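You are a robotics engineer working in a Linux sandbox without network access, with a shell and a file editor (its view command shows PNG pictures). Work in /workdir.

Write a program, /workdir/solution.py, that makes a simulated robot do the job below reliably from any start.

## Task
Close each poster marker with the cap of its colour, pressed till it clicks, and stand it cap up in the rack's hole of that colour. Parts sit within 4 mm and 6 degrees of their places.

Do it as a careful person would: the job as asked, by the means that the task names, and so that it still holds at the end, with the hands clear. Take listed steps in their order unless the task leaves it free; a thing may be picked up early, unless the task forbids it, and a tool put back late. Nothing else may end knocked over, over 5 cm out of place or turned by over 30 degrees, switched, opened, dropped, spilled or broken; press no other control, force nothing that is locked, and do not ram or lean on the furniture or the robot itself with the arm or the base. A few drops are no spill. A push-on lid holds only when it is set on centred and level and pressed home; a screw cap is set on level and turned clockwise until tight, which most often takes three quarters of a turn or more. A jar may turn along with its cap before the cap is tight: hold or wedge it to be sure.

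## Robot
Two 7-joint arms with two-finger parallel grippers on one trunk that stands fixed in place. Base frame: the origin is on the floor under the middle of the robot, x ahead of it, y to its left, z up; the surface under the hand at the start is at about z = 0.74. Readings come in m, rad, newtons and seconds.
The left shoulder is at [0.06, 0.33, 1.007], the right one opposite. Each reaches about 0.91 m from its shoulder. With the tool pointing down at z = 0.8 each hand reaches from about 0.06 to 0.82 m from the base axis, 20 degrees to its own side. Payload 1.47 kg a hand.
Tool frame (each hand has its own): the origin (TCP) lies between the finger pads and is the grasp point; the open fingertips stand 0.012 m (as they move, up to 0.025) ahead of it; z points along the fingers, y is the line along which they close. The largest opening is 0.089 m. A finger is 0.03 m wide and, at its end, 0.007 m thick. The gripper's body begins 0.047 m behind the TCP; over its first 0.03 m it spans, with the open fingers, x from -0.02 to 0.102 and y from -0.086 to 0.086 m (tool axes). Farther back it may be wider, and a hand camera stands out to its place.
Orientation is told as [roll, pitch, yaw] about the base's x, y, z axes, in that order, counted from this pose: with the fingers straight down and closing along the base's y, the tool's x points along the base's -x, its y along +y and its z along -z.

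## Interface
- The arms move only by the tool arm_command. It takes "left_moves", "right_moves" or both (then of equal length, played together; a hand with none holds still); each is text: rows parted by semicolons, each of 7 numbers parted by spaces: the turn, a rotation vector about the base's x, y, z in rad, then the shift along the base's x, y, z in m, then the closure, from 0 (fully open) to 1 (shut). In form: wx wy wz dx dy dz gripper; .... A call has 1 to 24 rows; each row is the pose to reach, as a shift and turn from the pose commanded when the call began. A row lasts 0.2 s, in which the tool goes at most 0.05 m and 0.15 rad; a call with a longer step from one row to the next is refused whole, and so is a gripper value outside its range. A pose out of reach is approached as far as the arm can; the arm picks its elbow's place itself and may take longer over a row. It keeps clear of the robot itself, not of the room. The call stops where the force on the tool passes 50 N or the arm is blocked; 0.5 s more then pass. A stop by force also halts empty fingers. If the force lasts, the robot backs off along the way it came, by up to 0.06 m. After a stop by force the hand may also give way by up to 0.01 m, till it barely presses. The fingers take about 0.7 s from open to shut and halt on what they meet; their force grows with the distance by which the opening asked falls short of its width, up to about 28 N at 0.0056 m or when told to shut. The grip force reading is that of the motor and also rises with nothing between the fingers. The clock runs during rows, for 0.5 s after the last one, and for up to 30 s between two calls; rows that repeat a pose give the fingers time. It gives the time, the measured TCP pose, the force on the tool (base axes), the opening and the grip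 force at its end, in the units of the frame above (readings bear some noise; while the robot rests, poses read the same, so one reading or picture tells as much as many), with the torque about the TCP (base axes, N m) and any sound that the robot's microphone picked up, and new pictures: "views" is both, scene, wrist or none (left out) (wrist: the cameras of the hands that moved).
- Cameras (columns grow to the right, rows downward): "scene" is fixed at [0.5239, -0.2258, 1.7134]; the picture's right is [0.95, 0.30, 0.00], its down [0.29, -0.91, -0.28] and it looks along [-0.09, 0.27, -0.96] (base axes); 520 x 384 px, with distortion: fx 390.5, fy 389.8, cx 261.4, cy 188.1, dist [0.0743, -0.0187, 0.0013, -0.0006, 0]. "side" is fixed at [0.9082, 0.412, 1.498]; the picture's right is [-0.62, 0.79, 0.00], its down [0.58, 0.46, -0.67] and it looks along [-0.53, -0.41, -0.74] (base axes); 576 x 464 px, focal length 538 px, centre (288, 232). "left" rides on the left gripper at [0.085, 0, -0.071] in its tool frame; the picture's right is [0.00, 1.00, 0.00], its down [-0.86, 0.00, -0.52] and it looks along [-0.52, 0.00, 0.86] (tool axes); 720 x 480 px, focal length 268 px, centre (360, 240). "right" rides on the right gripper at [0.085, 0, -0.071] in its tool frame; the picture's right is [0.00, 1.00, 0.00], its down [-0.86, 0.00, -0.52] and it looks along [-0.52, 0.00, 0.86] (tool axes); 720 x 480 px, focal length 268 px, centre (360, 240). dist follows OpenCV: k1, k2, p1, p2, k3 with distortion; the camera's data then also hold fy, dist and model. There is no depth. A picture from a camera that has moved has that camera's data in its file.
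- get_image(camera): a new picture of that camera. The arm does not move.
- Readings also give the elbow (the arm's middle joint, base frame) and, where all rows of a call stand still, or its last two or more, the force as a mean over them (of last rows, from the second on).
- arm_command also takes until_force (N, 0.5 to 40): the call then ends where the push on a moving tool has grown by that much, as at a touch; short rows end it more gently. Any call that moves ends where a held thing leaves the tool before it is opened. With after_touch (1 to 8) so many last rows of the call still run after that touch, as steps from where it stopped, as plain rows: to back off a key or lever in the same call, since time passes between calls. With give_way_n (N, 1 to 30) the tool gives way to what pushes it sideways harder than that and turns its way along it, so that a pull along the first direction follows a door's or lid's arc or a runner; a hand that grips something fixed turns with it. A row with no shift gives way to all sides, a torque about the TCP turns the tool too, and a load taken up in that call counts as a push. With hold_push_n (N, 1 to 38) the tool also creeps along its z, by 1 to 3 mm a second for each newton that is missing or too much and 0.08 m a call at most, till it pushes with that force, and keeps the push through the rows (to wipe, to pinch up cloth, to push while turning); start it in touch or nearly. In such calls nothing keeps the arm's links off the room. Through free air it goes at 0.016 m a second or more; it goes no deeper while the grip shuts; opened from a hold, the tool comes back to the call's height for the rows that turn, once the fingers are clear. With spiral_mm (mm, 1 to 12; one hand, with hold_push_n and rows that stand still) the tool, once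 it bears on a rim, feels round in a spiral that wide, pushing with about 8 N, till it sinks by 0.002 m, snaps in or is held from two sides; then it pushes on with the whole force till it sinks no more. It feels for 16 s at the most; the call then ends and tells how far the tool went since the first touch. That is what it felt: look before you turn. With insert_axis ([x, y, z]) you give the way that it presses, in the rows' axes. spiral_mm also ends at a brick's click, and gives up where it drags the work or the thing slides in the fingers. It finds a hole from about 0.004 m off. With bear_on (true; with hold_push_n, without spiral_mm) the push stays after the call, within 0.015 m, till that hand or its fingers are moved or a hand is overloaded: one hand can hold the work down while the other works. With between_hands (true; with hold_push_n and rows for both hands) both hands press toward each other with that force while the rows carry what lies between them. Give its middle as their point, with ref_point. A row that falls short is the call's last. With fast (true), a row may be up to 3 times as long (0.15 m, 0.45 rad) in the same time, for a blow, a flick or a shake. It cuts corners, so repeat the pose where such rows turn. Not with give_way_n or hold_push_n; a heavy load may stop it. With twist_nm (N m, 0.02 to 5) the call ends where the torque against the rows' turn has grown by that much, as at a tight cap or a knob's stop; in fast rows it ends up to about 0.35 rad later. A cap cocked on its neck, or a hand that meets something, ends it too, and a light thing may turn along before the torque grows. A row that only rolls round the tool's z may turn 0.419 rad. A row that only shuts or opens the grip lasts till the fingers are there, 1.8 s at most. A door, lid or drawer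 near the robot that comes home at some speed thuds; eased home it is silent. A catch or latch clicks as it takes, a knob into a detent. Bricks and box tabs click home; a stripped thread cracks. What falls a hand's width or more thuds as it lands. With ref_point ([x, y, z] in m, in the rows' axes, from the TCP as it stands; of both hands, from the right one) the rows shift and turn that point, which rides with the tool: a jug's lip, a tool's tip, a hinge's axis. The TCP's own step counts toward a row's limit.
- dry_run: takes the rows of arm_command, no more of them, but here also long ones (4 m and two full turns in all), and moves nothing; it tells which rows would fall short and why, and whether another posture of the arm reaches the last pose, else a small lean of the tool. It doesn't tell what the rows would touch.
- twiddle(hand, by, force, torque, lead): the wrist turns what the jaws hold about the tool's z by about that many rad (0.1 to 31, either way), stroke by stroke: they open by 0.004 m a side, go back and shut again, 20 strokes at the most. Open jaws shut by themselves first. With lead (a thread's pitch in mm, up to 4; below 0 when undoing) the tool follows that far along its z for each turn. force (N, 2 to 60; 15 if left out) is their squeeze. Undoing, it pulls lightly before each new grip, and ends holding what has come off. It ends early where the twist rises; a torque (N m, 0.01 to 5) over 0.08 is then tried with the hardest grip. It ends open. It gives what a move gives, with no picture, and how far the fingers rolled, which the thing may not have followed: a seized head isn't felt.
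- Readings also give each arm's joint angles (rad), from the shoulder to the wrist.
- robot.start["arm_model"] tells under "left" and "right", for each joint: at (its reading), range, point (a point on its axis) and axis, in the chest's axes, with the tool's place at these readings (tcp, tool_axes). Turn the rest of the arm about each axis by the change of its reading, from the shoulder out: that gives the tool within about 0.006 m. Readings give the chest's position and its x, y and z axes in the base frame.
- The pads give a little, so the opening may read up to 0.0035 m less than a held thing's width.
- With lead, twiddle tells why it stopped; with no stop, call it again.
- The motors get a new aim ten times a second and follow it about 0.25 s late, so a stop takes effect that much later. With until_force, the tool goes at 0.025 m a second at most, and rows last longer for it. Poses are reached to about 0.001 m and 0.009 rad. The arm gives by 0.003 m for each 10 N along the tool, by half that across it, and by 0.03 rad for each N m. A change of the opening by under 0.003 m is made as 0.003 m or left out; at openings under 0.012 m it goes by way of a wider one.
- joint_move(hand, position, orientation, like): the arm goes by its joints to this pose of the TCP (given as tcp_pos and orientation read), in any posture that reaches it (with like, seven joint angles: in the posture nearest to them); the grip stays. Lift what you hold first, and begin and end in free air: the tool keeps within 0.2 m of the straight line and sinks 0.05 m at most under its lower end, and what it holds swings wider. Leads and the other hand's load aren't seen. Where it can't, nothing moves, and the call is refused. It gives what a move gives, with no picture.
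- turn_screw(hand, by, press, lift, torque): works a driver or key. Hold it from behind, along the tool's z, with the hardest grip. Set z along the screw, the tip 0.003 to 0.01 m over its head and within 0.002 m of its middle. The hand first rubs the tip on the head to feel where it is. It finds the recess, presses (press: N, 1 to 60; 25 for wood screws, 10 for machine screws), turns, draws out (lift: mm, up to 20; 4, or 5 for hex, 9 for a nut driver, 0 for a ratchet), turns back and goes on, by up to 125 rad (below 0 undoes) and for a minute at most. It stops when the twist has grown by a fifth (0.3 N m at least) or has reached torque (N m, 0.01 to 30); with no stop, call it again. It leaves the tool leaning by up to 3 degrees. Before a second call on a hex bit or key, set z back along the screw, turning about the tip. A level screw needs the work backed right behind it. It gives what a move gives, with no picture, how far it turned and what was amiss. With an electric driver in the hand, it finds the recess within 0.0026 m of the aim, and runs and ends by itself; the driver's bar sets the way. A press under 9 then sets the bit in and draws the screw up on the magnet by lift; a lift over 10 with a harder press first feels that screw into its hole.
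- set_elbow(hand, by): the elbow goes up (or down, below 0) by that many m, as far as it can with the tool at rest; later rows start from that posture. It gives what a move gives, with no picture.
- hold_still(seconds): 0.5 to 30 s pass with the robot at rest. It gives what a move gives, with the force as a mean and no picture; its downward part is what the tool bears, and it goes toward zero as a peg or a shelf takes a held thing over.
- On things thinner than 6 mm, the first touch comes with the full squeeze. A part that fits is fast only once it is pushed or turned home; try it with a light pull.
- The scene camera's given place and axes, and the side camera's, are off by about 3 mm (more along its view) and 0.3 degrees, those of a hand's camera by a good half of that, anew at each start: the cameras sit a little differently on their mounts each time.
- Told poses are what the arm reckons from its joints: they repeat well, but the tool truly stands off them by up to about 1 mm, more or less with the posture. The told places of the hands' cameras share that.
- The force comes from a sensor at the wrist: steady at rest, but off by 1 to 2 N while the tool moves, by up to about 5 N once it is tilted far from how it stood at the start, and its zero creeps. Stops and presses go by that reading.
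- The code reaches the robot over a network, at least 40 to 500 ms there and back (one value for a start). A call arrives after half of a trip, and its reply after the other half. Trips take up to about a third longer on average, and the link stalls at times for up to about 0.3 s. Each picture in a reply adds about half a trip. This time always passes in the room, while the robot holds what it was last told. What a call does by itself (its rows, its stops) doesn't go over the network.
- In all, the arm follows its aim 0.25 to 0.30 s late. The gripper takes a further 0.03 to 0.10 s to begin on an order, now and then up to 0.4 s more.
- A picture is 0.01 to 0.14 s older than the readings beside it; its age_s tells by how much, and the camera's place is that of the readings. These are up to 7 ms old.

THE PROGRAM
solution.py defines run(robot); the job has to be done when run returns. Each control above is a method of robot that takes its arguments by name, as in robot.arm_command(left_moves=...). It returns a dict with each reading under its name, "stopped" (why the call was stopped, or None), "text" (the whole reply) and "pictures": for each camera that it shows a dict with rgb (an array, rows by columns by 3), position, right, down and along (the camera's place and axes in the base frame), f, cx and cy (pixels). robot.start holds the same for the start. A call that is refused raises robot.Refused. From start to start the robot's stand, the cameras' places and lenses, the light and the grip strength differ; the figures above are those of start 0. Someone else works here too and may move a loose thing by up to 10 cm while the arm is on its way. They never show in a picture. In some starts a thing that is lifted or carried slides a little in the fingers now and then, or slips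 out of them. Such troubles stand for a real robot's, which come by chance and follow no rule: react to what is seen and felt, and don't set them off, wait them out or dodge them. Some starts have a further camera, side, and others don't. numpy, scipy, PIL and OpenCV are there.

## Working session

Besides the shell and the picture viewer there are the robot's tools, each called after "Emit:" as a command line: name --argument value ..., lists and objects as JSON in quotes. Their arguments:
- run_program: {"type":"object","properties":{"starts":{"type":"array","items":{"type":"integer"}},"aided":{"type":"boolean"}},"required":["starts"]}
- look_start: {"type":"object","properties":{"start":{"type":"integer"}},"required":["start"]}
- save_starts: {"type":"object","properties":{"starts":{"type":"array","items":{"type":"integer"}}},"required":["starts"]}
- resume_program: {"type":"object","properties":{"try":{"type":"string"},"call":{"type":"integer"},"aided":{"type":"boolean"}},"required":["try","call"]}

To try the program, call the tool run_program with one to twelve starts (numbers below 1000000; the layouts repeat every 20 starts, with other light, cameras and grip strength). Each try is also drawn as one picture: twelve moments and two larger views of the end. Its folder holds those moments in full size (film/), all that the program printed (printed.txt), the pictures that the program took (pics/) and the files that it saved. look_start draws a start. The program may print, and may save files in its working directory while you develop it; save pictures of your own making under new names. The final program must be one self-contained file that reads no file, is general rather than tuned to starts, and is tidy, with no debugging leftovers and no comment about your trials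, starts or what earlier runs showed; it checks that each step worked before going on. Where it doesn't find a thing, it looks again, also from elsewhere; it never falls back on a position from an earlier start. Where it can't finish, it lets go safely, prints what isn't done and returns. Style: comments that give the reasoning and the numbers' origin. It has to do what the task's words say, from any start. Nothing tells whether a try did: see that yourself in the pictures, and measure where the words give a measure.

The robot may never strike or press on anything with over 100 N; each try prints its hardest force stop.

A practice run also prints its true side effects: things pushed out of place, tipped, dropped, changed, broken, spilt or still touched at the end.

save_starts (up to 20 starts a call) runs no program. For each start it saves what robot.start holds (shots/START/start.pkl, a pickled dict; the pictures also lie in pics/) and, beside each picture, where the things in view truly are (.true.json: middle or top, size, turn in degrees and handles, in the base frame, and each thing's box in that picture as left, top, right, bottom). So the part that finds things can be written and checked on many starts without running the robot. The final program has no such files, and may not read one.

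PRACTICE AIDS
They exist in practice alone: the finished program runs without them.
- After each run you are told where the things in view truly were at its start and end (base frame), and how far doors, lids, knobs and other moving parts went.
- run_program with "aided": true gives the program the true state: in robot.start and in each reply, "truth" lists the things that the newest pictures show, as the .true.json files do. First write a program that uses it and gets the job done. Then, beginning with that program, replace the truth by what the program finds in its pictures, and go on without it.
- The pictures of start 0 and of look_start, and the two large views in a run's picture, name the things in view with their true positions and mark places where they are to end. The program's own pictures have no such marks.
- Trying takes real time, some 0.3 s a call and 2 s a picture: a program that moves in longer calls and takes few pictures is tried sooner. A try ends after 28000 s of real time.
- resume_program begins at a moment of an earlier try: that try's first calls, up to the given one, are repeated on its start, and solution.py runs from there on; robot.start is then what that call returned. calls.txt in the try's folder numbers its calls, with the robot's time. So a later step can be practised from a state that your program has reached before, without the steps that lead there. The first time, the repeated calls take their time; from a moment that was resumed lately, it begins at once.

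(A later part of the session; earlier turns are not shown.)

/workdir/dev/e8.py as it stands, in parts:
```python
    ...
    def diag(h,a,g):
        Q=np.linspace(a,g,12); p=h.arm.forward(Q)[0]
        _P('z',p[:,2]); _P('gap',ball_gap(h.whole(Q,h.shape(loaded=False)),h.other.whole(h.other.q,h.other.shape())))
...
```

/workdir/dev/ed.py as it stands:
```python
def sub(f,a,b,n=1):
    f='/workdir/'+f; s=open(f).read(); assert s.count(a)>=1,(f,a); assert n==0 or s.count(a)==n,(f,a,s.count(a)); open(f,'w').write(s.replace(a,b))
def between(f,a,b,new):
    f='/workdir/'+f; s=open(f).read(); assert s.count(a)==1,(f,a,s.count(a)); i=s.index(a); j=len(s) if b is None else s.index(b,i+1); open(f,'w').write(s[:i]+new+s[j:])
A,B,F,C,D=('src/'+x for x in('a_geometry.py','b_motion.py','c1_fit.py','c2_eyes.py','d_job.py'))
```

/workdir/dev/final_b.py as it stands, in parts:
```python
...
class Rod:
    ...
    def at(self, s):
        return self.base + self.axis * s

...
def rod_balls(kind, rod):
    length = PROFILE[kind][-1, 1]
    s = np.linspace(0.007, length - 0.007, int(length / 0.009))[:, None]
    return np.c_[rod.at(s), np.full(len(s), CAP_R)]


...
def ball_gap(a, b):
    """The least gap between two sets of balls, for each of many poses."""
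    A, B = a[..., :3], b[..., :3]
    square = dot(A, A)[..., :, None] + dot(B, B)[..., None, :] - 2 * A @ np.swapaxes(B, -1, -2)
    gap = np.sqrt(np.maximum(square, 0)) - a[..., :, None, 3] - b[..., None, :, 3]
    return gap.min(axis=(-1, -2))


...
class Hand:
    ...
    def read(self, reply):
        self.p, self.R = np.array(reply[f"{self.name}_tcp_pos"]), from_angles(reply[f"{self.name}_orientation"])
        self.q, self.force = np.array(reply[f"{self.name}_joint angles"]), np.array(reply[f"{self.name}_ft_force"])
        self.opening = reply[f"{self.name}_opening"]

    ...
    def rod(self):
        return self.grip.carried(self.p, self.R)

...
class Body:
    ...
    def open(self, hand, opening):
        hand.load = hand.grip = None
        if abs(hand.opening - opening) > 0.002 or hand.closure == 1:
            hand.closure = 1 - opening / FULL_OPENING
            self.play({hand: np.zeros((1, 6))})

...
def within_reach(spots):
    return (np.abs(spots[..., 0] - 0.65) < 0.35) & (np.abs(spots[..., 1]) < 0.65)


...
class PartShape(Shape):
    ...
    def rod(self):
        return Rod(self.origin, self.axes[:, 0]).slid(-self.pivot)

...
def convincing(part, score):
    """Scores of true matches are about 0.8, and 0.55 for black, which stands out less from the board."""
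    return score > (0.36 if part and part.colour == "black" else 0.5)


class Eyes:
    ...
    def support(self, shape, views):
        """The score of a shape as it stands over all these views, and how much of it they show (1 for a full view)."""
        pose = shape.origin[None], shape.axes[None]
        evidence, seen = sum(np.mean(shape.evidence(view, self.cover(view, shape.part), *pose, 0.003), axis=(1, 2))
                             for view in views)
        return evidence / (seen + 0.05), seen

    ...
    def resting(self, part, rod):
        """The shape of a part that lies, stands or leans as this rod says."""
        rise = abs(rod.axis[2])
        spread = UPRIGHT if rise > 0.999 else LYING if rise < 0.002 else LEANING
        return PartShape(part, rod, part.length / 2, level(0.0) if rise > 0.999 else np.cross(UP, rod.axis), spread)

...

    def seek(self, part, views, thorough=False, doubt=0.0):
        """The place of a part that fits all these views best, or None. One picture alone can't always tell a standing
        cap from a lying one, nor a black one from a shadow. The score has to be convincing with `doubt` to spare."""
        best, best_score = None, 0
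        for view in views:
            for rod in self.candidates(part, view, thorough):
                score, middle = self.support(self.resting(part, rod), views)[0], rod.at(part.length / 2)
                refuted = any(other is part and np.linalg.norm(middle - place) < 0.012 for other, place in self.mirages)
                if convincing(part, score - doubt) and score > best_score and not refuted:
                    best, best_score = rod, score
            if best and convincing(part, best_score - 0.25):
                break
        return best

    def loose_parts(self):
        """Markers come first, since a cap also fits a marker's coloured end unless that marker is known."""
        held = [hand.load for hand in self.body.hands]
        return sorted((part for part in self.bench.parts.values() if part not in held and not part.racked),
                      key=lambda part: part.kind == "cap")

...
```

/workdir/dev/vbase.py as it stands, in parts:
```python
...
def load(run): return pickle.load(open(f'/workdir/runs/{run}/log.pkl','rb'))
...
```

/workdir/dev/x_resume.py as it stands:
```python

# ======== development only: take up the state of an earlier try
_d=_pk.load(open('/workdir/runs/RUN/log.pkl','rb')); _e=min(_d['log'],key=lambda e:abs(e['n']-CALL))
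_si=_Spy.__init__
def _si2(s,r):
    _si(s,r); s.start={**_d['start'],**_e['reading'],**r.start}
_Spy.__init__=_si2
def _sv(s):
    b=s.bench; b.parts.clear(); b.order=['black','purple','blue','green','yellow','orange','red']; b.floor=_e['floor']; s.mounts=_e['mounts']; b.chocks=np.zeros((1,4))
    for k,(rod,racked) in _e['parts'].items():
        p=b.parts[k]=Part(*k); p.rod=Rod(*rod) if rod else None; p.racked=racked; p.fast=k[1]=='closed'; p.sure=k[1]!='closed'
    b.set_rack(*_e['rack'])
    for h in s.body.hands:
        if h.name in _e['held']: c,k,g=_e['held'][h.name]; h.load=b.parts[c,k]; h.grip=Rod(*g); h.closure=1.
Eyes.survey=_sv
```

```bash
cd /workdir && cat src/a_geometry.py
```

```text
"""Close each poster marker with its cap and stand it in the rack's hole of its colour.

One hand takes the marker across its barrel and sets it on the board, nib up. The other hand brings the cap; as each
hand's camera sees both parts, they are lined up by sight, and then pressed together till the click is heard. The marker
is then carried, or first passed to the other hand, in a grip from which the camera sees both its butt and the rack,
and is stood in its hole. Every part is looked at just before it is touched, and every step is checked; a part that was
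moved or has dropped is looked for again.

Lengths are in metres, angles in radians, forces in newtons; positions are in the base frame unless said otherwise.
"""
from collections import namedtuple

import cv2
import numpy as np
from scipy.optimize import linear_sum_assignment
from scipy.spatial.transform import Rotation

HANDS = ("left", "right")
COLOURS = ("red", "orange", "yellow", "green", "blue", "purple", "black")
UP = np.array([0.0, 0.0, 1.0])
DEG = np.pi / 180

# The parts' sizes, measured in rectified pictures of the hand cameras. A profile lists the pieces of a round body as
# (from, to, radius at from, radius at to, is label), counted from the marker's butt or from the cap's mouth.
BARREL_R, SHOULDER, MARKER_L = 0.0080, 0.1047, 0.1283
CAP_R, CAP_L = 0.0090, 0.0340
LABEL = (0.0400, 0.0910)
BARREL = [(0.0, 0.001, 0.0072, BARREL_R, False), (0.001, LABEL[0], BARREL_R, BARREL_R, False),
          (LABEL[0], LABEL[1], 0.0082, 0.0082, True), (LABEL[1], SHOULDER, BARREL_R, BARREL_R, False)]
NIB = [(SHOULDER, 0.113, 0.0058, 0.0050, False), (0.113, 0.1205, 0.0050, 0.0031, False),
       (0.1205, 0.1265, 0.0022, 0.0020, False), (0.1265, MARKER_L, 0.0020, 0.0009, False)]
CAP = [(0.0, CAP_L - 0.001, CAP_R, CAP_R, False), (CAP_L - 0.001, CAP_L, CAP_R, CAP_R - 0.001, False)]
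PROFILE = {"marker": np.array(BARREL + NIB, float), "cap": np.array(CAP, float),
           "closed": np.array(BARREL + [(a + SHOULDER, b + SHOULDER, *rest) for a, b, *rest in CAP], float)}

# The rack, in its own frame: the origin is the middle hole's mouth, x points from the colour dots to the holes.
HOLES, PITCH, HOLE_R, HOLE_DEPTH = 7, 0.038, 0.0097, 0.034
DOT_X, DOT_R = -0.024, 0.0075
# Balls (x, y, z, radius) from a hole's mouth that take in its colour marks: the dot, and the patch on the rack's front.
COLOUR_MARKS = np.array([[DOT_X, 0, 0, 0.010], [-0.037, -0.007, -0.021, 0.012], [-0.037, 0.007, -0.021, 0.012]])
RACK_MIDDLE, RACK_HALF = np.array([-0.007, 0.0, -0.023]), np.array([0.030, 0.140, 0.023])
TABLE_Z = 0.74        # given as "about"; the true heights come from the rack's fit and from touch
BOARD_RISE = 0.009    # the work board's face above the table

FULL_OPENING = 0.089
CAMERA = np.array([0.085, 0.0, -0.071])     # a hand camera in its tool's frame


class Trouble(Exception):
    """A step did not work out; the job looks again and goes on from what it then finds."""


# ---------------------------------------------------------------------------------------------------------- geometry

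def unit(v):
    v = np.asarray(v, float)
    return v / np.maximum(np.linalg.norm(v, axis=-1, keepdims=True), 1e-12)


def dot(a, b):
    return np.sum(a * b, axis=-1)


def across(v, axis):
    """The part of v at right angles to a unit axis."""
    return v - axis * dot(v, axis)[..., None]


def turn(rotvec):
    return Rotation.from_rotvec(rotvec).as_matrix()


def turn_between(R_from, R_to):
    """Rotation vector, in base axes, that takes one orientation to another."""
    return Rotation.from_matrix(R_to @ np.swapaxes(R_from, -1, -2)).as_rotvec()


def swing(a, b):
    """Rotation vector of the shortest turn that takes direction a to direction b."""
    c = np.cross(a, b)
    return unit(c) * np.arctan2(np.linalg.norm(c), a @ b)


def frame(first, second):
    """Right-handed axes (as columns): the first along `first`, the second as near `second` as can be."""
    first, second = np.broadcast_arrays(unit(first), np.asarray(second, float))
    second = unit(across(second, first))
    return np.stack([first, second, np.cross(first, second)], axis=-1)


def level(azimuth):
    azimuth = np.asarray(azimuth, float)
    return np.stack([np.cos(azimuth), np.sin(azimuth), 0 * azimuth], axis=-1)


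def rising(azimuth, slope):
    return level(azimuth) * np.cos(slope)[:, None] + UP * np.sin(slope)[:, None]


def around(axis, angles):
    """Unit vectors at right angles to an axis, at the given angles round it."""
    F = frame(axis, np.where(np.abs(axis[..., 2:]) < 0.9, UP, level(0.0)))
    angles = np.asarray(angles, float)[..., None]
    return F[..., 1] * np.cos(angles) + F[..., 2] * np.sin(angles)


def apply(R, v):
    return (R @ np.asarray(v, float)[..., None])[..., 0]


FINGERS_DOWN = np.diag([-1.0, 1.0, -1.0])   # the tool's axes at roll = pitch = yaw = 0


def from_angles(angles):
    return Rotation.from_euler("xyz", angles).as_matrix() @ FINGERS_DOWN


def to_angles(R):
    """Roll, pitch and yaw. The roll is solved last, which stays exact where the tool is level (pitch 90 degrees)."""
    M = R @ FINGERS_DOWN
    yaw, pitch = np.arctan2(M[1, 0], M[0, 0]), np.arctan2(-M[2, 0], np.hypot(M[0, 0], M[1, 0]))
    rest = Rotation.from_euler("xyz", [0.0, pitch, yaw]).as_matrix().T @ M
    return [float(np.arctan2(rest[2, 1], rest[1, 1])), float(pitch), float(yaw)]


class Rod:
    """The place of a round part: a point (the marker's butt, the cap's mouth) and the axis from there on."""

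    def __init__(self, base, axis):
        self.base, self.axis = np.asarray(base, float), unit(axis)

    def at(self, s):
        return self.base + self.axis * s

    def carried(self, p, R):
        """From a tool's frame into the base frame."""
        return Rod(p + apply(R, self.base), apply(R, self.axis))

    def seen_from(self, p, R):
        """From the base frame into a tool's frame."""
        return Rod(R.T @ (self.base - p), R.T @ self.axis)

    def slid(self, s):
        return Rod(self.at(s), self.axis)

    def reversed(self, length):
        return Rod(self.at(length), -self.axis)


def grip_of(s, ahead, angle):
    """A rod in the tool's frame, whose point s lies `ahead` of the TCP. At angle 0 its axis points back into the
    gripper, at +90 degrees to the camera's side, at -90 degrees away from it."""
    axis = np.array([np.sin(angle), 0.0, -np.cos(angle)])
    return Rod(np.array([0.0, 0.0, ahead]) - axis * s, axis)


def tool_for(grip, rod, closing):
    """The tool pose(s) that put a gripped rod on `rod`, with the fingers closing along `closing`."""
    R = frame(rod.axis, closing) @ frame(grip.axis, [0.0, 1.0, 0.0]).T
    return rod.base - apply(R, grip.base), R


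# --------------------------------------------------------------------------------------------------- the robot's shape

def finger_joint(opening):
    """Where a finger hangs on its 55 mm parallel links, (y, z) in the tool frame. With the tip 61 mm further on, this
    gives the stated 12 mm (open) to 25 mm (shut) of fingertip ahead of the TCP."""
    y = opening / 2 + 0.026
    return y, -0.091 + np.sqrt(0.055 ** 2 - (y - 0.035) ** 2)


def fingertip(opening):
    return finger_joint(opening)[1] + 0.061


def hand_balls(opening):
    """The hand as balls (x, y, z, radius) in the tool frame: from the stated sizes and from pictures of it."""
    y, z = finger_joint(opening)
    pad, tip = opening / 2, fingertip(opening)
    half = []
    for k in range(6):
        r = 0.0035 + 0.0007 * k
        half += [(x * (0.015 - r), pad + r, tip - 0.0035 - 0.0075 * k, r) for x in (-1, -0.33, 0.33, 1)]
    for x in (-0.007, 0.007):
        half += [(x, pad + 0.014, z + 0.012, 0.010), (x, y, z, 0.010), (x, y - 0.014, z + 0.004, 0.010),
                 (x, 0.6 * y + 0.019, z - 0.016, 0.012), (x, 0.3 * y + 0.033, z - 0.032, 0.014)]
    half += [(0, 0.033, -0.067, 0.022), (0, 0.011, -0.067, 0.022), (0, 0.025, -0.090, 0.029)]
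    middle = [(0, 0, -0.095, 0.034), (0, 0, -0.120, 0.042), (0, 0, -0.150, 0.043), (0, 0, -0.185, 0.046),
              (0, 0, -0.220, 0.050), (0.050, 0, -0.108, 0.012), (0.068, 0, -0.098, 0.012), (0.092, 0, -0.083, 0.027)]
    half = np.array(half)
    return np.vstack([half, half * [1, -1, 1, 1], middle])


def rod_balls(kind, rod):
    length = PROFILE[kind][-1, 1]
    s = np.linspace(0.007, length - 0.007, int(length / 0.009))[:, None]
    return np.c_[rod.at(s), np.full(len(s), CAP_R)]


def placed(balls, p, R):
    """Balls of the tool frame at one or many tool poses."""
    centres = p[..., None, :] + balls[:, :3] @ np.swapaxes(R, -1, -2)
    return np.concatenate([centres, np.broadcast_to(balls[:, 3:], centres.shape[:-1] + (1,))], axis=-1)


def ball_gap(a, b):
    """The least gap between two sets of balls, for each of many poses."""
    A, B = a[..., :3], b[..., :3]
    square = dot(A, A)[..., :, None] + dot(B, B)[..., None, :] - 2 * A @ np.swapaxes(B, -1, -2)
    gap = np.sqrt(np.maximum(square, 0)) - a[..., :, None, 3] - b[..., None, :, 3]
    return gap.min(axis=(-1, -2))


class Arm:
    """Kinematics of one arm, from robot.start["arm_model"], for many postures at once."""
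    # A posture with the elbow up and the wrist bent; joint 1 is counted toward the middle on both arms.
    EASY = np.array([0.45, 0.35, -0.15, 1.9, 0.0, 0.8, 0.0])

    def __init__(self, model, chest, chest_axes):
        self.zero, self.range = np.array(model["at"]), np.array(model["range"])
        self.points = chest + np.array(model["point"]) @ chest_axes
        self.axes = unit(np.array(model["axis"]) @ chest_axes)
        self.tcp = chest + np.array(model["tcp"]) @ chest_axes
        self.tool = Rotation.from_matrix((np.array(model["tool_axes"]) @ chest_axes).T).as_matrix()
        self.shoulder = self.points[0]
        self.skew = np.array([np.cross(np.eye(3), a) for a in self.axes])

    def forward(self, Q):
        """TCP, tool axes, and each joint's point and axis."""
        change = Q - self.zero
        R, t = np.broadcast_to(np.eye(3), (len(Q), 3, 3)), np.zeros((len(Q), 3))
        points, axes = np.empty((len(Q), 7, 3)), np.empty((len(Q), 7, 3))
        for j, K in enumerate(self.skew):
            points[:, j], axes[:, j] = R @ self.points[j] + t, R @ self.axes[j]
            a = change[:, j, None, None]
            R = R @ (np.eye(3) + np.sin(a) * K + (1 - np.cos(a)) * (K @ K))
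            t = points[:, j] - R @ self.points[j]
        return R @ self.tcp + t, R @ self.tool, points, axes

    def links(self, points):
        """The upper arm, forearm and wrist as balls; their radii are taken generously from the pictures."""
        shoulder, elbow, wrist = points[:, 0], points[:, 3], points[:, 5]
        chain = [(0.5 * (shoulder + elbow), 0.08), (elbow, 0.08), (wrist, 0.06)]
        chain += [(elbow + f * (wrist - elbow), 0.075 - 0.015 * f) for f in (0.25, 0.5, 0.75)]
        return np.stack([np.c_[c, np.full(len(c), r)] for c, r in chain], axis=1)

    def strain(self, Q):
        """How awkward postures are: near a joint's end, elbow low or stretched, wrist straight (ill conditioned)."""
        room = np.minimum(Q - self.range[:, 0], self.range[:, 1] - Q)
        return (np.sum(8 * np.maximum(0.45 - room, 0) ** 2, axis=1) + 0.6 * (Q[:, 2] - self.EASY[2]) ** 2
                + 0.1 * (Q[:, 0] - self.EASY[0]) ** 2 + 0.04 * Q[:, 4] ** 2
                + 4 * np.maximum(0.4 - np.abs(Q[:, 5]), 0) ** 2 + 2 * np.maximum(0.9 - Q[:, 3], 0) ** 2)

    def inverse(self, p, R, Q, relax=False, steps=14):
        """Damped least squares from the postures Q. With relax, the spare joint is used to lessen the strain."""
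        Q = np.array(Q, float)
        for step in range(steps + 1):
            at, axes_now, points, axes = self.forward(Q)
            error = np.c_[p - at, 0.3 * turn_between(axes_now, R)]
            if step == steps:
                room = np.minimum(Q - self.range[:, 0], self.range[:, 1] - Q).min(axis=1)
                return Q, (np.linalg.norm(error, axis=1) < 0.001) & (room > 0.07)
            Jt = np.concatenate([np.cross(axes, at[:, None] - points), 0.3 * axes], axis=2)
            J = np.swapaxes(Jt, 1, 2)
            pull = np.zeros_like(Q)
            if relax and step < steps - 4:
                slope = np.stack([self.strain(Q + 0.01 * e) - self.strain(Q - 0.01 * e) for e in np.eye(7)], axis=1)
                pull = np.clip(-0.15 * slope / 0.02, -0.2, 0.2)
            move = pull + apply(Jt @ np.linalg.inv(J @ Jt + 1e-4 * np.eye(6)), error - apply(J, pull))
            Q += move * np.minimum(1, 0.5 / np.abs(move).max(axis=1, initial=1e-9))[:, None]
            if relax:
                Q[:, 6] = (Q[:, 6] + np.pi) % (2 * np.pi) - np.pi
            Q[:, :6] = np.clip(Q[:, :6], self.range[:6, 0], self.range[:6, 1])

    def postures(self, p, R):
        """The easiest posture for each of many tool poses, and its strain (infinite where there is none)."""
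        seeds = np.repeat(self.EASY[None], 3, axis=0)
        seeds[:, 4] = (0.0, 1.5, -1.5)
        Q, P, RR = np.tile(seeds, (len(p), 1)), np.repeat(p, 3, axis=0), np.repeat(R, 3, axis=0)
        _, axes_now, _, axes = self.forward(Q)
        x_now, x_asked, spin = axes_now[:, :, 0], RR[:, :, 0], axes[:, 6]
        Q[:, 6] += np.arctan2(dot(np.cross(x_now, x_asked), spin), dot(x_now, x_asked))
        Q, solved = self.inverse(P, RR, Q, relax=True, steps=24)
        strain = np.where(solved, self.strain(Q), np.inf).reshape(-1, 3)
        best = strain.argmin(axis=1)
        return Q.reshape(-1, 3, 7)[np.arange(len(p)), best], strain.min(axis=1)
```

```bash
cd /workdir && cat src/c1_fit.py
```

```text
# ------------------------------------------------------------------------------------------------ reading the pictures

def ramp(x, zero, one):
    return np.clip((x - zero) / (one - zero), 0, 1)


def tone(rgb):
    """Colours on a log scale, where a change of light is a mere shift; the 8 keeps the grain in dark places small."""
    return np.log1p(np.maximum(rgb, 0) / 8)


def hue_and_light(colours):
    """Brightness and two colour differences. The latter count more: black and the board differ in little else."""
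    return colours @ np.array([[1 / 3, -2.0, 0.0], [1 / 3, 2.0, -2.0], [1 / 3, 0.0, 2.0]], np.float32)


TONE_STEP = tone(255.0) / 63
STUFFS = COLOURS + ("label", "wood", "hole", "dot")


def likeness_table():
    """For each stuff and each of 64^3 tones, how alike they are. The ranges were read off the cameras' pictures."""
    tones = np.stack(np.meshgrid(*[np.arange(64) * TONE_STEP] * 3, indexing="ij"), axis=-1).reshape(-1, 3)
    H, S, V = cv2.cvtColor((8 * np.expm1(tones) / 255).astype(np.float32)[:, None], cv2.COLOR_RGB2HSV)[:, 0].T

    def hue(low, high):
        return ramp(np.abs((H - (low + high) / 2 + 180) % 360 - 180) - (high - low) / 2, 7, 0)

    def paint(low, high, saturation):
        return hue(low, high) * ramp(S, saturation - 0.15, saturation) * ramp(V, 0.05, 0.12)

    # Black is told from the shadows on the board by the board's excess of green.
    green_excess = tones[:, 1] - (tones[:, 0] + tones[:, 2]) / 2
    black = np.maximum(ramp(V, 0.15, 0.09), ramp(green_excess, 0.085, 0.05) * ramp(V, 0.6, 0.4))
    wood, glare = hue(22, 48) * ramp(S, 0.65, 0.5) * ramp(V, 0.3, 0.45), ramp(V, 0.8, 0.9) * ramp(S, 0.3, 0.2)
    rows = [paint(-12, 8, 0.5), paint(20, 34, 0.62), paint(46, 64, 0.5), paint(128, 158, 0.48), paint(218, 234, 0.58),
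            paint(246, 275, 0.42), black * ramp(np.ptp(tones, axis=1), 0.55, 0.4),
            ramp(S, 0.36, 0.26) * ramp(V, 0.3, 0.48), np.maximum(wood, 0.8 * glare),
            ramp(V, 0.55, 0.3) * np.maximum(hue(5, 55), ramp(V, 0.2, 0.12))]
    return np.array(rows + [np.maximum(1 - np.maximum(rows[-1], rows[-2]), 0.3)], np.float32)


LIKENESS = likeness_table()


def likeness(stuff, tones):
    r, g, b = np.moveaxis(np.minimum(tones / TONE_STEP + 0.5, 63).astype(np.int32), -1, 0)
    return LIKENESS[stuff, r << 12 | g << 6 | b]


class View:
    """A picture with its camera, and the robot's shape (as balls) at that time."""
    BOARD_HUE = np.array([-0.24, 0.0, 0.04])     # tone(rgb) - tone(g) of the work board

    def __init__(self, camera, picture, hands):
        self.camera = camera
        self.hand = hand = next((hand for hand in hands if hand.name == camera), None)
        self.own_balls = placed(hand_balls(hand.opening), hand.p, hand.R) if hand else np.zeros((0, 4))
        self.robot_balls = np.vstack([other.whole(other.q, np.zeros((0, 4)))[0] for other in hands]
                                     + [placed(hand_balls(other.opening) + [0, 0, 0, 0.0015], other.p, other.R)
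                                        for other in hands if other is not hand])
        self.position = np.array(picture["position"], float)
        self.axes = Rotation.from_matrix(np.array([picture[k] for k in ("right", "down", "along")]).T).as_matrix()
        self.focal = np.array([picture["f"], picture.get("fy", picture["f"])])
        self.centre = np.array([picture["cx"], picture["cy"]]) - 0.5
        self.dist = np.array(picture["dist"]) if "dist" in picture else None
        self.rgb = cv2.GaussianBlur(np.asarray(picture["rgb"], np.float32), (0, 0), 0.7)
        self.size = np.array(self.rgb.shape[1::-1])
        pixels = (np.stack(np.meshgrid(*(np.arange(0, n, 2) for n in self.size)), axis=-1) - self.centre) / self.focal
        if self.dist is not None:
            pixels = cv2.undistortPoints(pixels.reshape(-1, 1, 2), np.eye(3), self.dist).reshape(pixels.shape)
        self.rays = np.dstack([pixels, np.ones(pixels.shape[:2])]) @ self.axes.T     # of every other pixel; depth 1

        # The board's even colour serves to take out the camera's colour cast.
        spots = self.on_plane(self.rays[::3, ::3].reshape(-1, 3), TABLE_Z)
        colours = self.rgb[::6, ::6].reshape(-1, 3)
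        hues = tone(colours) - tone(colours[:, 1:2])
        board = (np.abs(hues - self.BOARD_HUE).max(axis=1) < 0.1) & (colours[:, 1] < 130) & within_reach(spots)
        if board.sum() > 50:
            self.rgb *= np.exp(1.1 * (self.BOARD_HUE - np.median(hues[board], axis=0))).astype(np.float32)

    def correct(self, step):
        """Shift and turn the camera in its own axes."""
        axes = self.axes @ turn(step[3:])
        self.position, self.rays, self.axes = self.position + self.axes @ step[:3], self.rays @ self.axes @ axes.T, axes

    def on_plane(self, rays, height):
        return self.position + rays * ((height - self.position[2]) / np.minimum(rays[..., 2], -1e-6))[..., None]

    def project(self, local):
        """Pixels of points in the camera's own axes."""
        xy = np.clip(local[..., :2] / np.maximum(local[..., 2:], 0.005), -30, 30)
        if self.dist is not None:
            k1, k2, p1, p2, k3 = self.dist
            square = np.minimum(dot(xy, xy), 1.5)[..., None]
            xy = (xy * (1 + square * (k1 + square * (k2 + square * k3)) + 2 * xy @ [[p2], [p1]]) + square * [p2, p1])
        return xy * self.focal + self.centre

    def sample(self, pixels):
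        return cv2.remap(self.rgb, pixels.astype(np.float32), None, cv2.INTER_LINEAR, borderMode=cv2.BORDER_REPLICATE)

    def cover(self, balls, rack):
        """For every other pixel, the depth at which the robot, these balls or the rack's box block the sight."""
        depth = np.full(self.rays.shape[:2], 9.0, np.float32)
        balls = np.vstack([self.own_balls, self.robot_balls, *balls])
        local, radius = (balls[:, :3] - self.position) @ self.axes, balls[:, 3]
        # The camera's own fingers also spoil the outline of what lies just before them.
        front = local[:, 2] - 0.7 * radius - 0.015 * (np.arange(len(balls)) < len(self.own_balls))
        # A hand's camera sits inside one of its hand's balls; those that reach behind the lens are left out.
        order = [i for i in np.argsort(-front) if local[i, 2] > radius[i] + 0.003]
        local, radius = local[order, None], radius[order, None, None]
        rims = local + around(unit(local), np.arange(12) * 30 * DEG) * radius / np.sqrt(
            1 - radius ** 2 / dot(local, local)[..., None])
        for rim, z in zip(np.round(self.project(rims) * 4).astype(np.int32), front[order]):
            cv2.fillConvexPoly(depth, rim, float(z), shift=3)
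        if rack:
            start, rays = (self.position - rack[0]) @ rack[1] - RACK_MIDDLE, self.rays @ rack[1] + 1e-9
            half = np.sign(rays) * (RACK_HALF + [0.002, 0.002, 0.0])
            enter, leave = ((-half - start) / rays).max(axis=2), ((half - start) / rays).min(axis=2)
            depth = np.where((enter < leave) & (enter > 0), np.minimum(depth, enter), depth)
        if self.hand:
            depth[int(self.centre[1] + 0.7 * self.focal[1]) // 2:] = 0     # the gripper's palm fills the bottom rows
        depth[[0, 1, -2, -1]] = depth[:, [0, 1, -2, -1]] = 0
        return depth


def within_reach(spots):
    return (np.abs(spots[..., 0] - 0.65) < 0.35) & (np.abs(spots[..., 1]) < 0.65)


def uncovered(cover, pixels, depth):
    column, row = np.moveaxis(np.clip(pixels / 2 + 0.5, 0, np.array(cover.shape[::-1]) - 1).astype(np.int32), -1, 0)
    return (depth > 0.02) & (depth < cover[row, column] + 0.001)


def spread_of(millimetres, degrees):
    return np.r_[np.array(millimetres) * 0.001, np.array(degrees) * DEG] + 1e-5


# How far a guess may be off, along and about a thing's axes. Those of a part are its own axis, a direction that is
# level or the one in which the fingers close, and the third.
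MOUNT_SPREAD = spread_of((1.7, 1.7, 2.7), (0.2, 0.2, 0.2))      # a hand camera's, as stated; a fixed one has twice that
PICTURE_SPREAD = spread_of((0.6, 0.6, 0.6), (0.08, 0.08, 0.08))     # the told poses are off by up to 1 mm
RACK_SPREAD = spread_of((8, 8, 1), (0.1, 0.1, 4))
UPRIGHT = spread_of((0, 8, 8), (0, 0, 0))
LYING = spread_of((8, 8, 0), (0, 0, 10))
LEANING = spread_of((6, 6, 6), (0, 6, 6))
HELD = spread_of((2, 0.4, 1.5), (0, 1.2, 0.5))
HELD_REACH = spread_of((4, 2, 3), (0, 4, 1.5))      # how far round its guess a held part is looked for
SLID_REACH = spread_of((15, 1, 4), (0, 5, 1))       # and if it may have slid in the fingers,
SWUNG_REACH = spread_of((15, 1, 10), (0, 40, 1))    # or have swung round in them
LEAST_REACH = spread_of((1, 1, 1), (1, 1, 1))
RACKED = spread_of((4, 0.7, 0.7), (0, 3, 3))        # the hole leaves the marker 3.4 mm of play over 34 mm

Match = namedtuple("Match", "score seen origin axes")


class Shape:
    """Something to be found by its outline. `origin` and `axes` are the guess of its pose, and `spread` tells how far
    that may be off along and about those axes. Each point of the outline has a stuff inside and maybe one outside."""
    part = inside = outside = reach = lever = None
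    # What an edge counts for if the colour inside it is wrong, or is whitish as under glare. These are raised only
    # where the place is known roughly, since they also let other things pass for the shape.
    lenience = sheen = 0.0
    spill = 0.5      # how much the inside's colour counts against an edge if it is also found outside
    hiding = 1.0     # how much a point that is out of sight counts against a pose

    def __init__(self, origin, axes, spread):
        self.origin, self.axes, self.spread = origin, axes, np.array(spread)

    def outline(self, eye):
        """For each of many camera places in the shape's frame: the points, the outline's direction there, a direction
        that leads outward, and whether the inside may be any colour."""
        raise NotImplementedError

    def drawn(self, position, camera_axes, origins, axes, stride=1):
        """The outline at many poses, in a camera's axes: its points, and the outward normals of the planes through
        the camera that touch it there."""
        eye = apply(np.swapaxes(axes, 1, 2), position - origins)[:, None]
        points, tangent, outward, glossy, shown = self.outline(eye, slice(None, None, stride))
        normals = unit(np.cross(tangent, points - eye))
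        normals *= np.sign(dot(normals, outward))[..., None]
        to_camera = np.swapaxes(camera_axes.T @ axes, 1, 2)
        return (points - eye) @ to_camera, normals @ to_camera, glossy, shown

    def evidence(self, view, cover, origins, axes, width, stride=1):
        """How well the colours at `width` on either side of each outline point agree with it, and if it is in sight."""
        points, normals, glossy, shown = self.drawn(view.position, view.axes, origins, axes, stride)
        pixels, depth = view.project(points), np.maximum(points[..., 2], 0.005)
        outward, scale = unit(normals[..., :2]), view.focal[0] / depth[..., None]
        deep = np.maximum(self.reach[::stride, None] * scale, 1.2)
        step = outward * np.clip(width * scale, 1.2, deep)
        # The rim of a glossy part mirrors what is round it, so its colour is also taken from further in.
        core, inner, outer = (tone(view.sample(pixels + offset)) for offset in (-outward * deep, -step, step))
        inside, outside = self.inside[::stride], self.outside[::stride]
        doubt = np.maximum(np.maximum(0.6 * glossy, self.lenience), self.sheen * likeness(STUFFS.index("label"), inner))
        right_inside = np.maximum(np.maximum(likeness(inside, inner), 0.9 * likeness(inside, core)), doubt)
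        right_outside = np.where(outside < 0, 1 - self.spill * likeness(inside, outer), likeness(outside, outer))
        contrast = np.sum(hue_and_light(inner - outer) ** 2, axis=-1)
        seen = shown & uncovered(cover, pixels - step, depth) & uncovered(cover, pixels + 0.5 * step, depth)
        return right_inside * right_outside * contrast / (contrast + 0.05) * seen, seen

    def score(self, looks, origins, axes, width, stride=1):
        """How well many poses fit all of the looks, each a view and its cover: a miss in one of them spoils it."""
        product = 1.0
        for view, cover in looks:
            evidence, seen = self.evidence(view, cover, origins, axes, width, stride)
            hidden = self.hiding * ~seen
            product *= 0.02 + np.sum(evidence + 0.1 * hidden, axis=1) / np.sum(seen + hidden, axis=1)
        return product ** (1 / len(looks))

    def scattered(self, origins, axes, count, spread, random):
        origins, axes = np.repeat(origins, count, axis=0), np.repeat(axes, count, axis=0)
        steps = random.normal(0, 1, (len(origins), 6)) * spread * random.uniform(0.2, 1.2, (len(origins), 1))
        steps[::count] = 0
        return origins + apply(axes, steps[:, :3]), axes @ turn(steps[:, 3:])

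    def likelihood(self, origins, axes, reach):
        """A factor that favours poses near the guess, so that a highlight or a thing behind can't lead a search off."""
        away = np.c_[origins - self.origin, turn_between(self.axes, axes)].reshape(-1, 2, 3) @ self.axes
        return 1 / (1 + 0.07 * np.sum((away.reshape(-1, 6) / np.maximum(reach, LEAST_REACH)) ** 2, axis=1))

    def search(self, looks, origins, axes, freedom, random, guided=False):
        """The best pose near any of many: the best few are scattered again and again, ever more finely. The match tells
        the score, and the share of the outline in sight, in the look where each is least."""
        def rate(origins, axes, width, stride=1):
            prior = self.likelihood(origins, axes, freedom) if guided else 1
            return prior * self.score(looks, origins, axes, width, stride)

        batches = [slice(k, k + 2000) for k in range(0, len(origins), 2000)]
        score = np.concatenate([rate(origins[batch], axes[batch], 0.006, 3) for batch in batches])
        for width, kept in ((0.005, 24), (0.0035, 12), (0.002, 8), (0.0012, 5), (0.0008, 4), (0.0008, 3)):
            if len(looks) > 1 and width < 0.002:     # two cameras don't agree more closely than this
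                break
            best = np.argsort(-score)[:kept]
            spread = np.minimum(freedom, 0.8 * width * np.repeat([1, 1 / self.lever], 3))
            origins, axes = self.scattered(origins[best], axes[best], 200 // kept, spread, random)
            score = rate(origins, axes, width)
        origin, axes = origins[score.argmax()], axes[score.argmax()]
        evidence, seen = np.hstack([self.evidence(*look, origin[None], axes[None], 0.002) for look in looks])
        return Match(np.min(evidence.sum(axis=1) / (seen.sum(axis=1) + 2)), seen.mean(axis=1).min(), origin, axes)

    def search_around(self, looks, reach, random, count=1000):
        poses = self.scattered(self.origin[None], self.axes[None], count, reach, random)
        return self.search(looks, *poses, reach, random, guided=True)

    def edges(self, view, cover, origin, axes):
        """Where the outline's points truly lie in the picture, to a part of a pixel, and how far to trust each."""
        points, normals = self.drawn(view.position, view.axes, origin[None], axes[None])[:2]
        pixels, normals = view.project(points[0]), unit(normals[0, :, :2])
        crossing = normals[:, None] * np.linspace(-2.5, 2.5, 11)[:, None]
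        for _ in range(3):
            profile = hue_and_light(view.sample(pixels[:, None] + crossing))
            inner, outer = profile[:, :2].mean(axis=1, keepdims=True), profile[:, -2:].mean(axis=1, keepdims=True)
            share = dot(profile - outer, inner - outer) / (dot(inner - outer, inner - outer) + 1e-3)
            pixels = pixels + normals * 5.5 * (np.clip(share, 0, 1).mean(axis=1, keepdims=True) - 0.5)
        return pixels, self.evidence(view, cover, origin[None], axes[None], 0.001)[0][0] ** 2


class RackShape(Shape):
    """The rims of the holes and of the colour dots."""
    lever = 0.11

    def __init__(self, origin, axes):
        super().__init__(origin, axes, RACK_SPREAD)
        hole, self.is_dot, angle = (x.ravel() for x in np.meshgrid(
            np.arange(HOLES), [0, 1], np.arange(10) * 36 * DEG, indexing="ij"))
        self.radial = level(angle)
        self.points = (np.c_[DOT_X * self.is_dot, PITCH * (hole - HOLES // 2), 0 * hole]
                       + self.radial * np.where(self.is_dot, DOT_R, HOLE_R)[:, None])
        self.inside = np.where(self.is_dot, STUFFS.index("dot"), STUFFS.index("hole"))
        self.outside, self.reach = np.full(len(hole), STUFFS.index("wood")), np.full(len(hole), 0.0045)

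    def outline(self, eye, which):
        return self.points[which], np.cross(UP, self.radial[which]), self.radial[which], 0, True


class PartShape(Shape):
    """A round part: its two sides and the rims of its ends and label. Its axis is x, its origin at `pivot`."""

    def __init__(self, part, rod, pivot, side, spread):
        super().__init__(rod.at(pivot), frame(rod.axis, side), spread)
        self.part, self.pivot, self.lever = part, pivot, part.length / 2
        profile, paint, label = PROFILE[part.kind], STUFFS.index(part.colour), STUFFS.index("label")
        rows = []    # s, radius, side (or 0 on a rim), angle on the rim, way the rim faces, is an end, inside, outside
        for a, b, r_a, r_b, is_label in profile:
            count = round((b - a) / (0.0025 if part.kind == "cap" else 0.004))
            rows += [(a + f * (b - a), r_a + f * (r_b - r_a), side, 0, 0, 0, label if is_label else paint, -1)
                     for f in (np.arange(count) + 0.5) / max(count, 1) for side in (-1, 1)]
        rims = [(0.0, profile[0, 2], -1, 1, -1), (part.length, profile[-1, 3], 1, 1, -1)]
        if part.kind != "cap":
            rims += [(LABEL[0], BARREL_R, 1, 0, label), (LABEL[1], BARREL_R, -1, 0, label)]
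        if part.kind != "marker":
            rims += [(part.length - 0.0004, CAP_R - 0.0007, 1, -1, -1)]
        rows += [(s, r, 0, angle * DEG, facing, is_end, paint, outside) for s, r, facing, is_end, outside in rims
                 for angle in (np.linspace(-54, 54, 7 if part.kind == "cap" else 13) if r > 0.005 else [0])]
        self.rows = np.array(rows)
        self.inside, self.outside = self.rows[:, 6].astype(int), self.rows[:, 7].astype(int)
        self.reach = 0.6 * self.rows[:, 1]

    @property
    def rod(self):
        return Rod(self.origin, self.axes[:, 0]).slid(-self.pivot)

    def outline(self, eye, which):
        s, radius, side, angle, facing, is_end = self.rows[which, :6].T
        s = s - self.pivot
        # Of an end that faces the camera the far rim is the outline; such a face may mirror the window.
        beyond = (eye[..., 0] - s) * facing > 0
        face_shows = (is_end > 0) & beyond
        angle = (np.arctan2(eye[..., 2], eye[..., 1]) + angle + np.pi * face_shows
                 + side * np.arccos(np.minimum(radius / np.hypot(eye[..., 1], eye[..., 2] + 1e-9), 1)))
        cos, sin, nought, on_rim = np.cos(angle), np.sin(angle), 0 * angle, side == 0
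        radial = np.maximum(np.abs(side), is_end)
        return (np.stack([s + nought, radius * cos, radius * sin], axis=-1),
                np.stack([~on_rim + nought, -sin * on_rim, cos * on_rim], axis=-1),
                np.stack([facing + nought, radial * cos, radial * sin], axis=-1), face_shows,
                np.where(is_end < 0, beyond, ~(face_shows & (facing > 0) & (self.lenience > 0))))


def adjust(sightings, calibrate=False):
    """Least squares over the poses of the shapes and small corrections to those of the cameras, each held back by its
    spread. A sighting is (shape, view, edge pixels, weights). As all that one picture shows shares that picture's
    correction, the shapes come out well placed to one another. With calibrate, each camera's seat on its mount is an
    unknown too, shared by all its pictures; the corrections to these seats are returned."""
    shapes, views = (list(dict.fromkeys(sighting[k] for sighting in sightings)) for k in (0, 1))
    cameras = list(dict.fromkeys(view.camera for view in views))
    spread = np.array([shape.spread for shape in shapes] + [PICTURE_SPREAD] * len(views)
                      + [MOUNT_SPREAD * (1 if name in HANDS else 2) * (1 if calibrate else 0.01) for name in cameras])
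    x = np.zeros_like(spread)

    def moved(origin, axes, step):
        return origin + axes @ step[:3], axes @ turn(step[3:])

    for tolerance in (12.0, 5.0, 2.0, 1.0, 0.6, 0.6):     # pixels; points further off than this count for little
        normal_matrix, gradient = np.diag(spread.ravel() ** -2.0), -(x / spread ** 2).ravel()
        for shape, view, pixels, weights in sightings:
            i, j = shapes.index(shape), [len(shapes) + views.index(view), cameras.index(view.camera) - len(cameras)]
            origin, axes = moved(shape.origin, shape.axes, x[i])
            position, camera_axes = moved(view.position, view.axes, x[j].sum(axis=0))
            points, normals = (a[0] for a in shape.drawn(position, camera_axes, origin[None], axes[None])[:2])
            error = dot(pixels - view.project(points), unit(normals[:, :2]))
            slope = normals * (view.focal[0] / np.maximum(
                points[:, 2] * np.linalg.norm(normals[:, :2], axis=1), 0.005))[:, None]
            to_shape = camera_axes.T @ axes
            J = np.zeros((len(points), len(spread), 6))
            J[:, i] = np.c_[slope @ to_shape, np.cross(points - (origin - position) @ camera_axes, slope) @ to_shape]
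            J[:, j] = -np.c_[slope, np.cross(points, slope)][:, None]
            # Neighbouring points err alike, so each is trusted only to a pixel.
            J, weights = J.reshape(len(points), -1), weights / (1 + (error / tolerance) ** 2)
            normal_matrix += J.T @ (J * weights[:, None])
            gradient += J.T @ (error * weights)
        x += np.linalg.solve(normal_matrix, gradient).reshape(x.shape)
    for shape, step in zip(shapes, x):
        shape.origin, shape.axes = moved(shape.origin, shape.axes, step)
    return dict(zip(cameras, x[-len(cameras):]))
```

```bash
cd /workdir && cat > /tmp/q.py <<'EOF'
import pickle,numpy as np,cv2
np.set_printoptions(precision=4,suppress=True,linewidth=200)
L=pickle.load(open('runs/027_start252/log.pkl','rb'))['log']
ims=[]
from scipy.spatial.transform import Rotation
for e in L:
    if 564<=e['n']<=640:
        t=e['truth'].get('red poster marker cap'); r=e['reading']
        R=Rotation.from_euler('xyz',r['left_orientation']).as_matrix()@np.diag([-1,1,-1.])
        print(e['n'],e['camera'],e['tag'],t['centre'],t['tilt'],'tool',R.T@(np.array(t['centre'])-r['left_tcp_pos']),r['left_opening'])
        if e['n'] in (582,583): ims.append(cv2.imdecode(e['png'],1))
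cv2.imwrite('a.png',np.hstack(ims))
EOF
python3 /tmp/q.py; grep -E " #(56[6-9]|57[0-9]) " runs/027_start252/notes.txt | cut -c1-250
```

```text
566 left finish/pick [0.49, 0.087, 0.766] 0 tool [-0.0018 -0.0012  0.0876] 0.0417
579 left finish/put_cap_on [0.556, 0.196, 0.933] 24 tool [ 0.0002  0.0005 -0.0078] 0.0163
580 right finish/put_cap_on [0.556, 0.196, 0.933] 24 tool [ 0.0002  0.0005 -0.0078] 0.0163
582 left finish/put_cap_on [0.551, 0.191, 0.915] 24 tool [-0.0002 -0.     -0.0085] 0.0163
583 right finish/put_cap_on [0.551, 0.191, 0.915] 24 tool [-0.0002 -0.     -0.0085] 0.0163
587 left finish/put_cap_on [0.553, 0.192, 0.914] 25 tool [ 0.      0.0004 -0.0083] 0.0163
588 right finish/put_cap_on [0.553, 0.192, 0.914] 25 tool [ 0.      0.0004 -0.0083] 0.0163
592 left finish/put_cap_on [0.552, 0.192, 0.914] 24 tool [-0.0002  0.0003 -0.0084] 0.0163
593 right finish/put_cap_on [0.552, 0.192, 0.914] 24 tool [-0.0002  0.0003 -0.0084] 0.0163
597 left finish/put_cap_on [0.551, 0.192, 0.914] 24 tool [-0.0009  0.0003 -0.0077] 0.0163
598 right finish/put_cap_on [0.551, 0.192, 0.914] 24 tool [-0.0009  0.0003 -0.0077] 0.0163
602 left finish/put_cap_on [0.553, 0.192, 0.917] 25 tool [ 0.0002  0.0003 -0.0107] 0.016
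603 right finish/put_cap_on [0.553, 0.192, 0.917] 25 tool [ 0.0002  0.0003 -0.0107] 0.016
607 left finish/put_cap_on [0.552, 0.193, 0.916] 24 tool [-0.0011  0.0001 -0.0106] 0.016
608 right finish/put_cap_on [0.552, 0.193, 0.916] 24 tool [-0.0011  0.0001 -0.0106] 0.016
612 left finish/put_cap_on [0.553, 0.192, 0.917] 24 tool [-0.0005  0.0002 -0.0102] 0.016
613 right finish/put_cap_on [0.553, 0.192, 0.917] 24 tool [-0.0005  0.0002 -0.0102] 0.016
632 left finish/find/examine [0.534, 0.043, 0.766] 0 tool [0.0251 0.0006 0.1357] 0.0343
636 left finish/find/examine [0.534, 0.043, 0.766] 0 tool [ 0.0255 -0.001   0.1359] 0.0343
639 left finish/pick [0.534, 0.043, 0.766] 0 tool [ 0.0023 -0.0015  0.0869] 0.0423
 874.6 #566         <update> red cap err [ 0.5  0.6 -0.4]  lca 0.86/1.00
 883.0 #570       picked at 17.0 ang 0 open 0.0172 q [ 0.565  0.244 -0.052  2.117  0.017  0.782 -2.382]
 883.0 #570   put_cap_on right left
 883.0 #570    bring_together right left
 883.0 #570     stand_by left
 886.0 #571         route right False 4
 899.2 #578       together [0.531 0.167 0.847] [0.265 0.311 0.913] [ 0.852  0.846  0.031  2.108  0.178 -0.972 -0.12 ] [ 0.276  0.361 -0.187  1.698  0.415  1.365 -0.888]
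```

View /workdir/a.png

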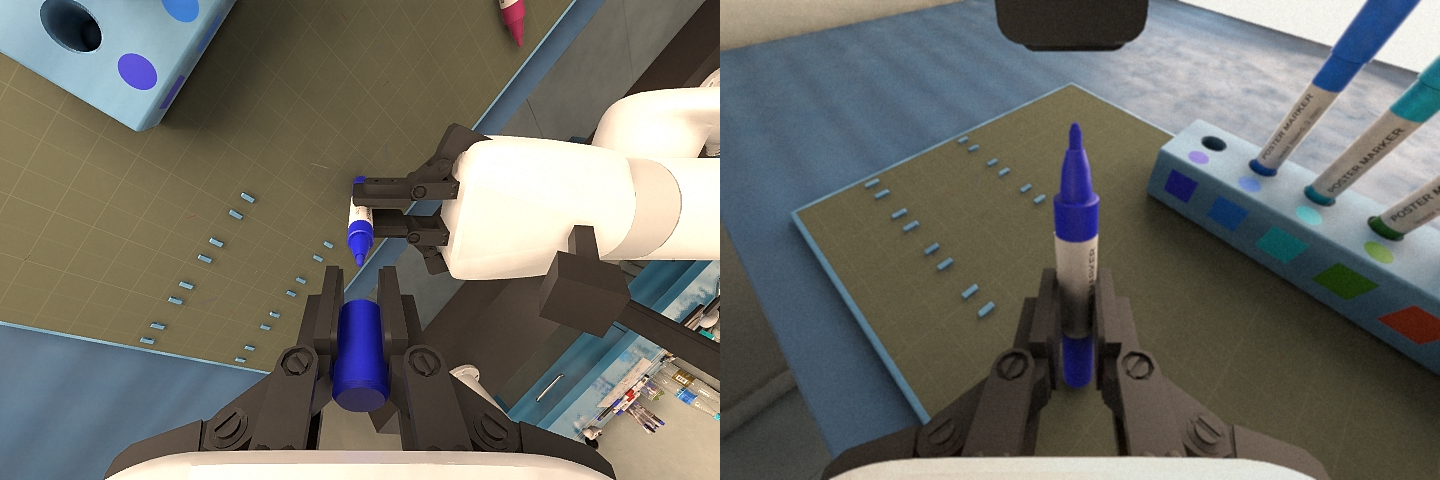

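```bash
cd /workdir && cat > /tmp/e.py <<'EOF'
exec(open('/workdir/dev/ed.py').read())
sub(C,'''    def seek(self, part, views, thorough=False, doubt=0.0):
''','''    def may_be_at(self, part, rod):
        """Rules out places beyond reach, those where a close look has found nothing and, for a cap, those within its
        marker's barrel, whose coloured ends look just like a cap. Parts that only touch overlap by less than 12 mm."""
        middle, marker = rod.at(part.length / 2), self.bench.parts.get((part.colour, "marker"))
        refuted = any(other is part and np.linalg.norm(middle - place) < 0.012 for other, place in self.mirages)
        if part.kind == "cap" and marker.rod:
            barrel = rod_balls("marker", marker.rod)[:-3]
            refuted |= ball_gap(rod_balls("cap", rod), barrel) < -0.012
        return within_reach(middle) and not refuted

    def seek(self, part, views, thorough=False, doubt=0.0):
''')
sub(C,'''                score, middle = self.support(self.resting(part, rod), views)[0], rod.at(part.length / 2)
                refuted = any(other is part and np.linalg.norm(middle - place) < 0.012 for other, place in self.mirages)
                if convincing(part, score - doubt) and score > best_score and not refuted:
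''','''                score = self.support(self.resting(part, rod), views)[0]
                if convincing(part, score - doubt) and score > best_score and self.may_be_at(part, rod):
''')
sub(C,'''        """Markers come first, since a cap also fits a marker's coloured end unless that marker is known."""''','''        """Markers come first, since a marker's coloured end passes for a cap unless that marker is known."""''')
EOF
python3 /tmp/e.py; cat dev/jbase.py; cat dev/res.sh; cat dev/build.sh
```

```text
exec(open('/workdir/dev/vbase.py').read()); exec(open('/workdir/src/d_job.py').read())
def job_at(run,n,colour=None):
    d=load(run); e=min(d['log'],key=lambda e:abs(e['n']-n)); body,bench=state(d,e)
    job=Job.__new__(Job); job.bench,job.body,job.hands,job.parts=bench,body,body.hands,bench.parts
    job.eyes=Eyes(body,bench); job.eyes.mounts=mounts(run,e); job.failures=dict.fromkeys(COLOURS,0); job.colour=colour or e['colour']; bench.chocks=np.zeros((1,4))
    return job,d,e
sed "s/RUN/$1/; s/CALL/$2/" /workdir/dev/x_resume.py > /tmp/x_res.py; [ -n "$3" ] && cat $3 >> /tmp/x_res.py; sh /workdir/dev/build.sh log /tmp/x_res.py
cd /workdir
S="src/a_geometry.py src/b_motion.py src/c1_fit.py src/c2_eyes.py src/d_job.py"
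case $1 in
 log) cat $S dev/logger.py $2 > solution.py;;
 final) cat $S > solution.py;;
esac
python -m py_compile solution.py
```

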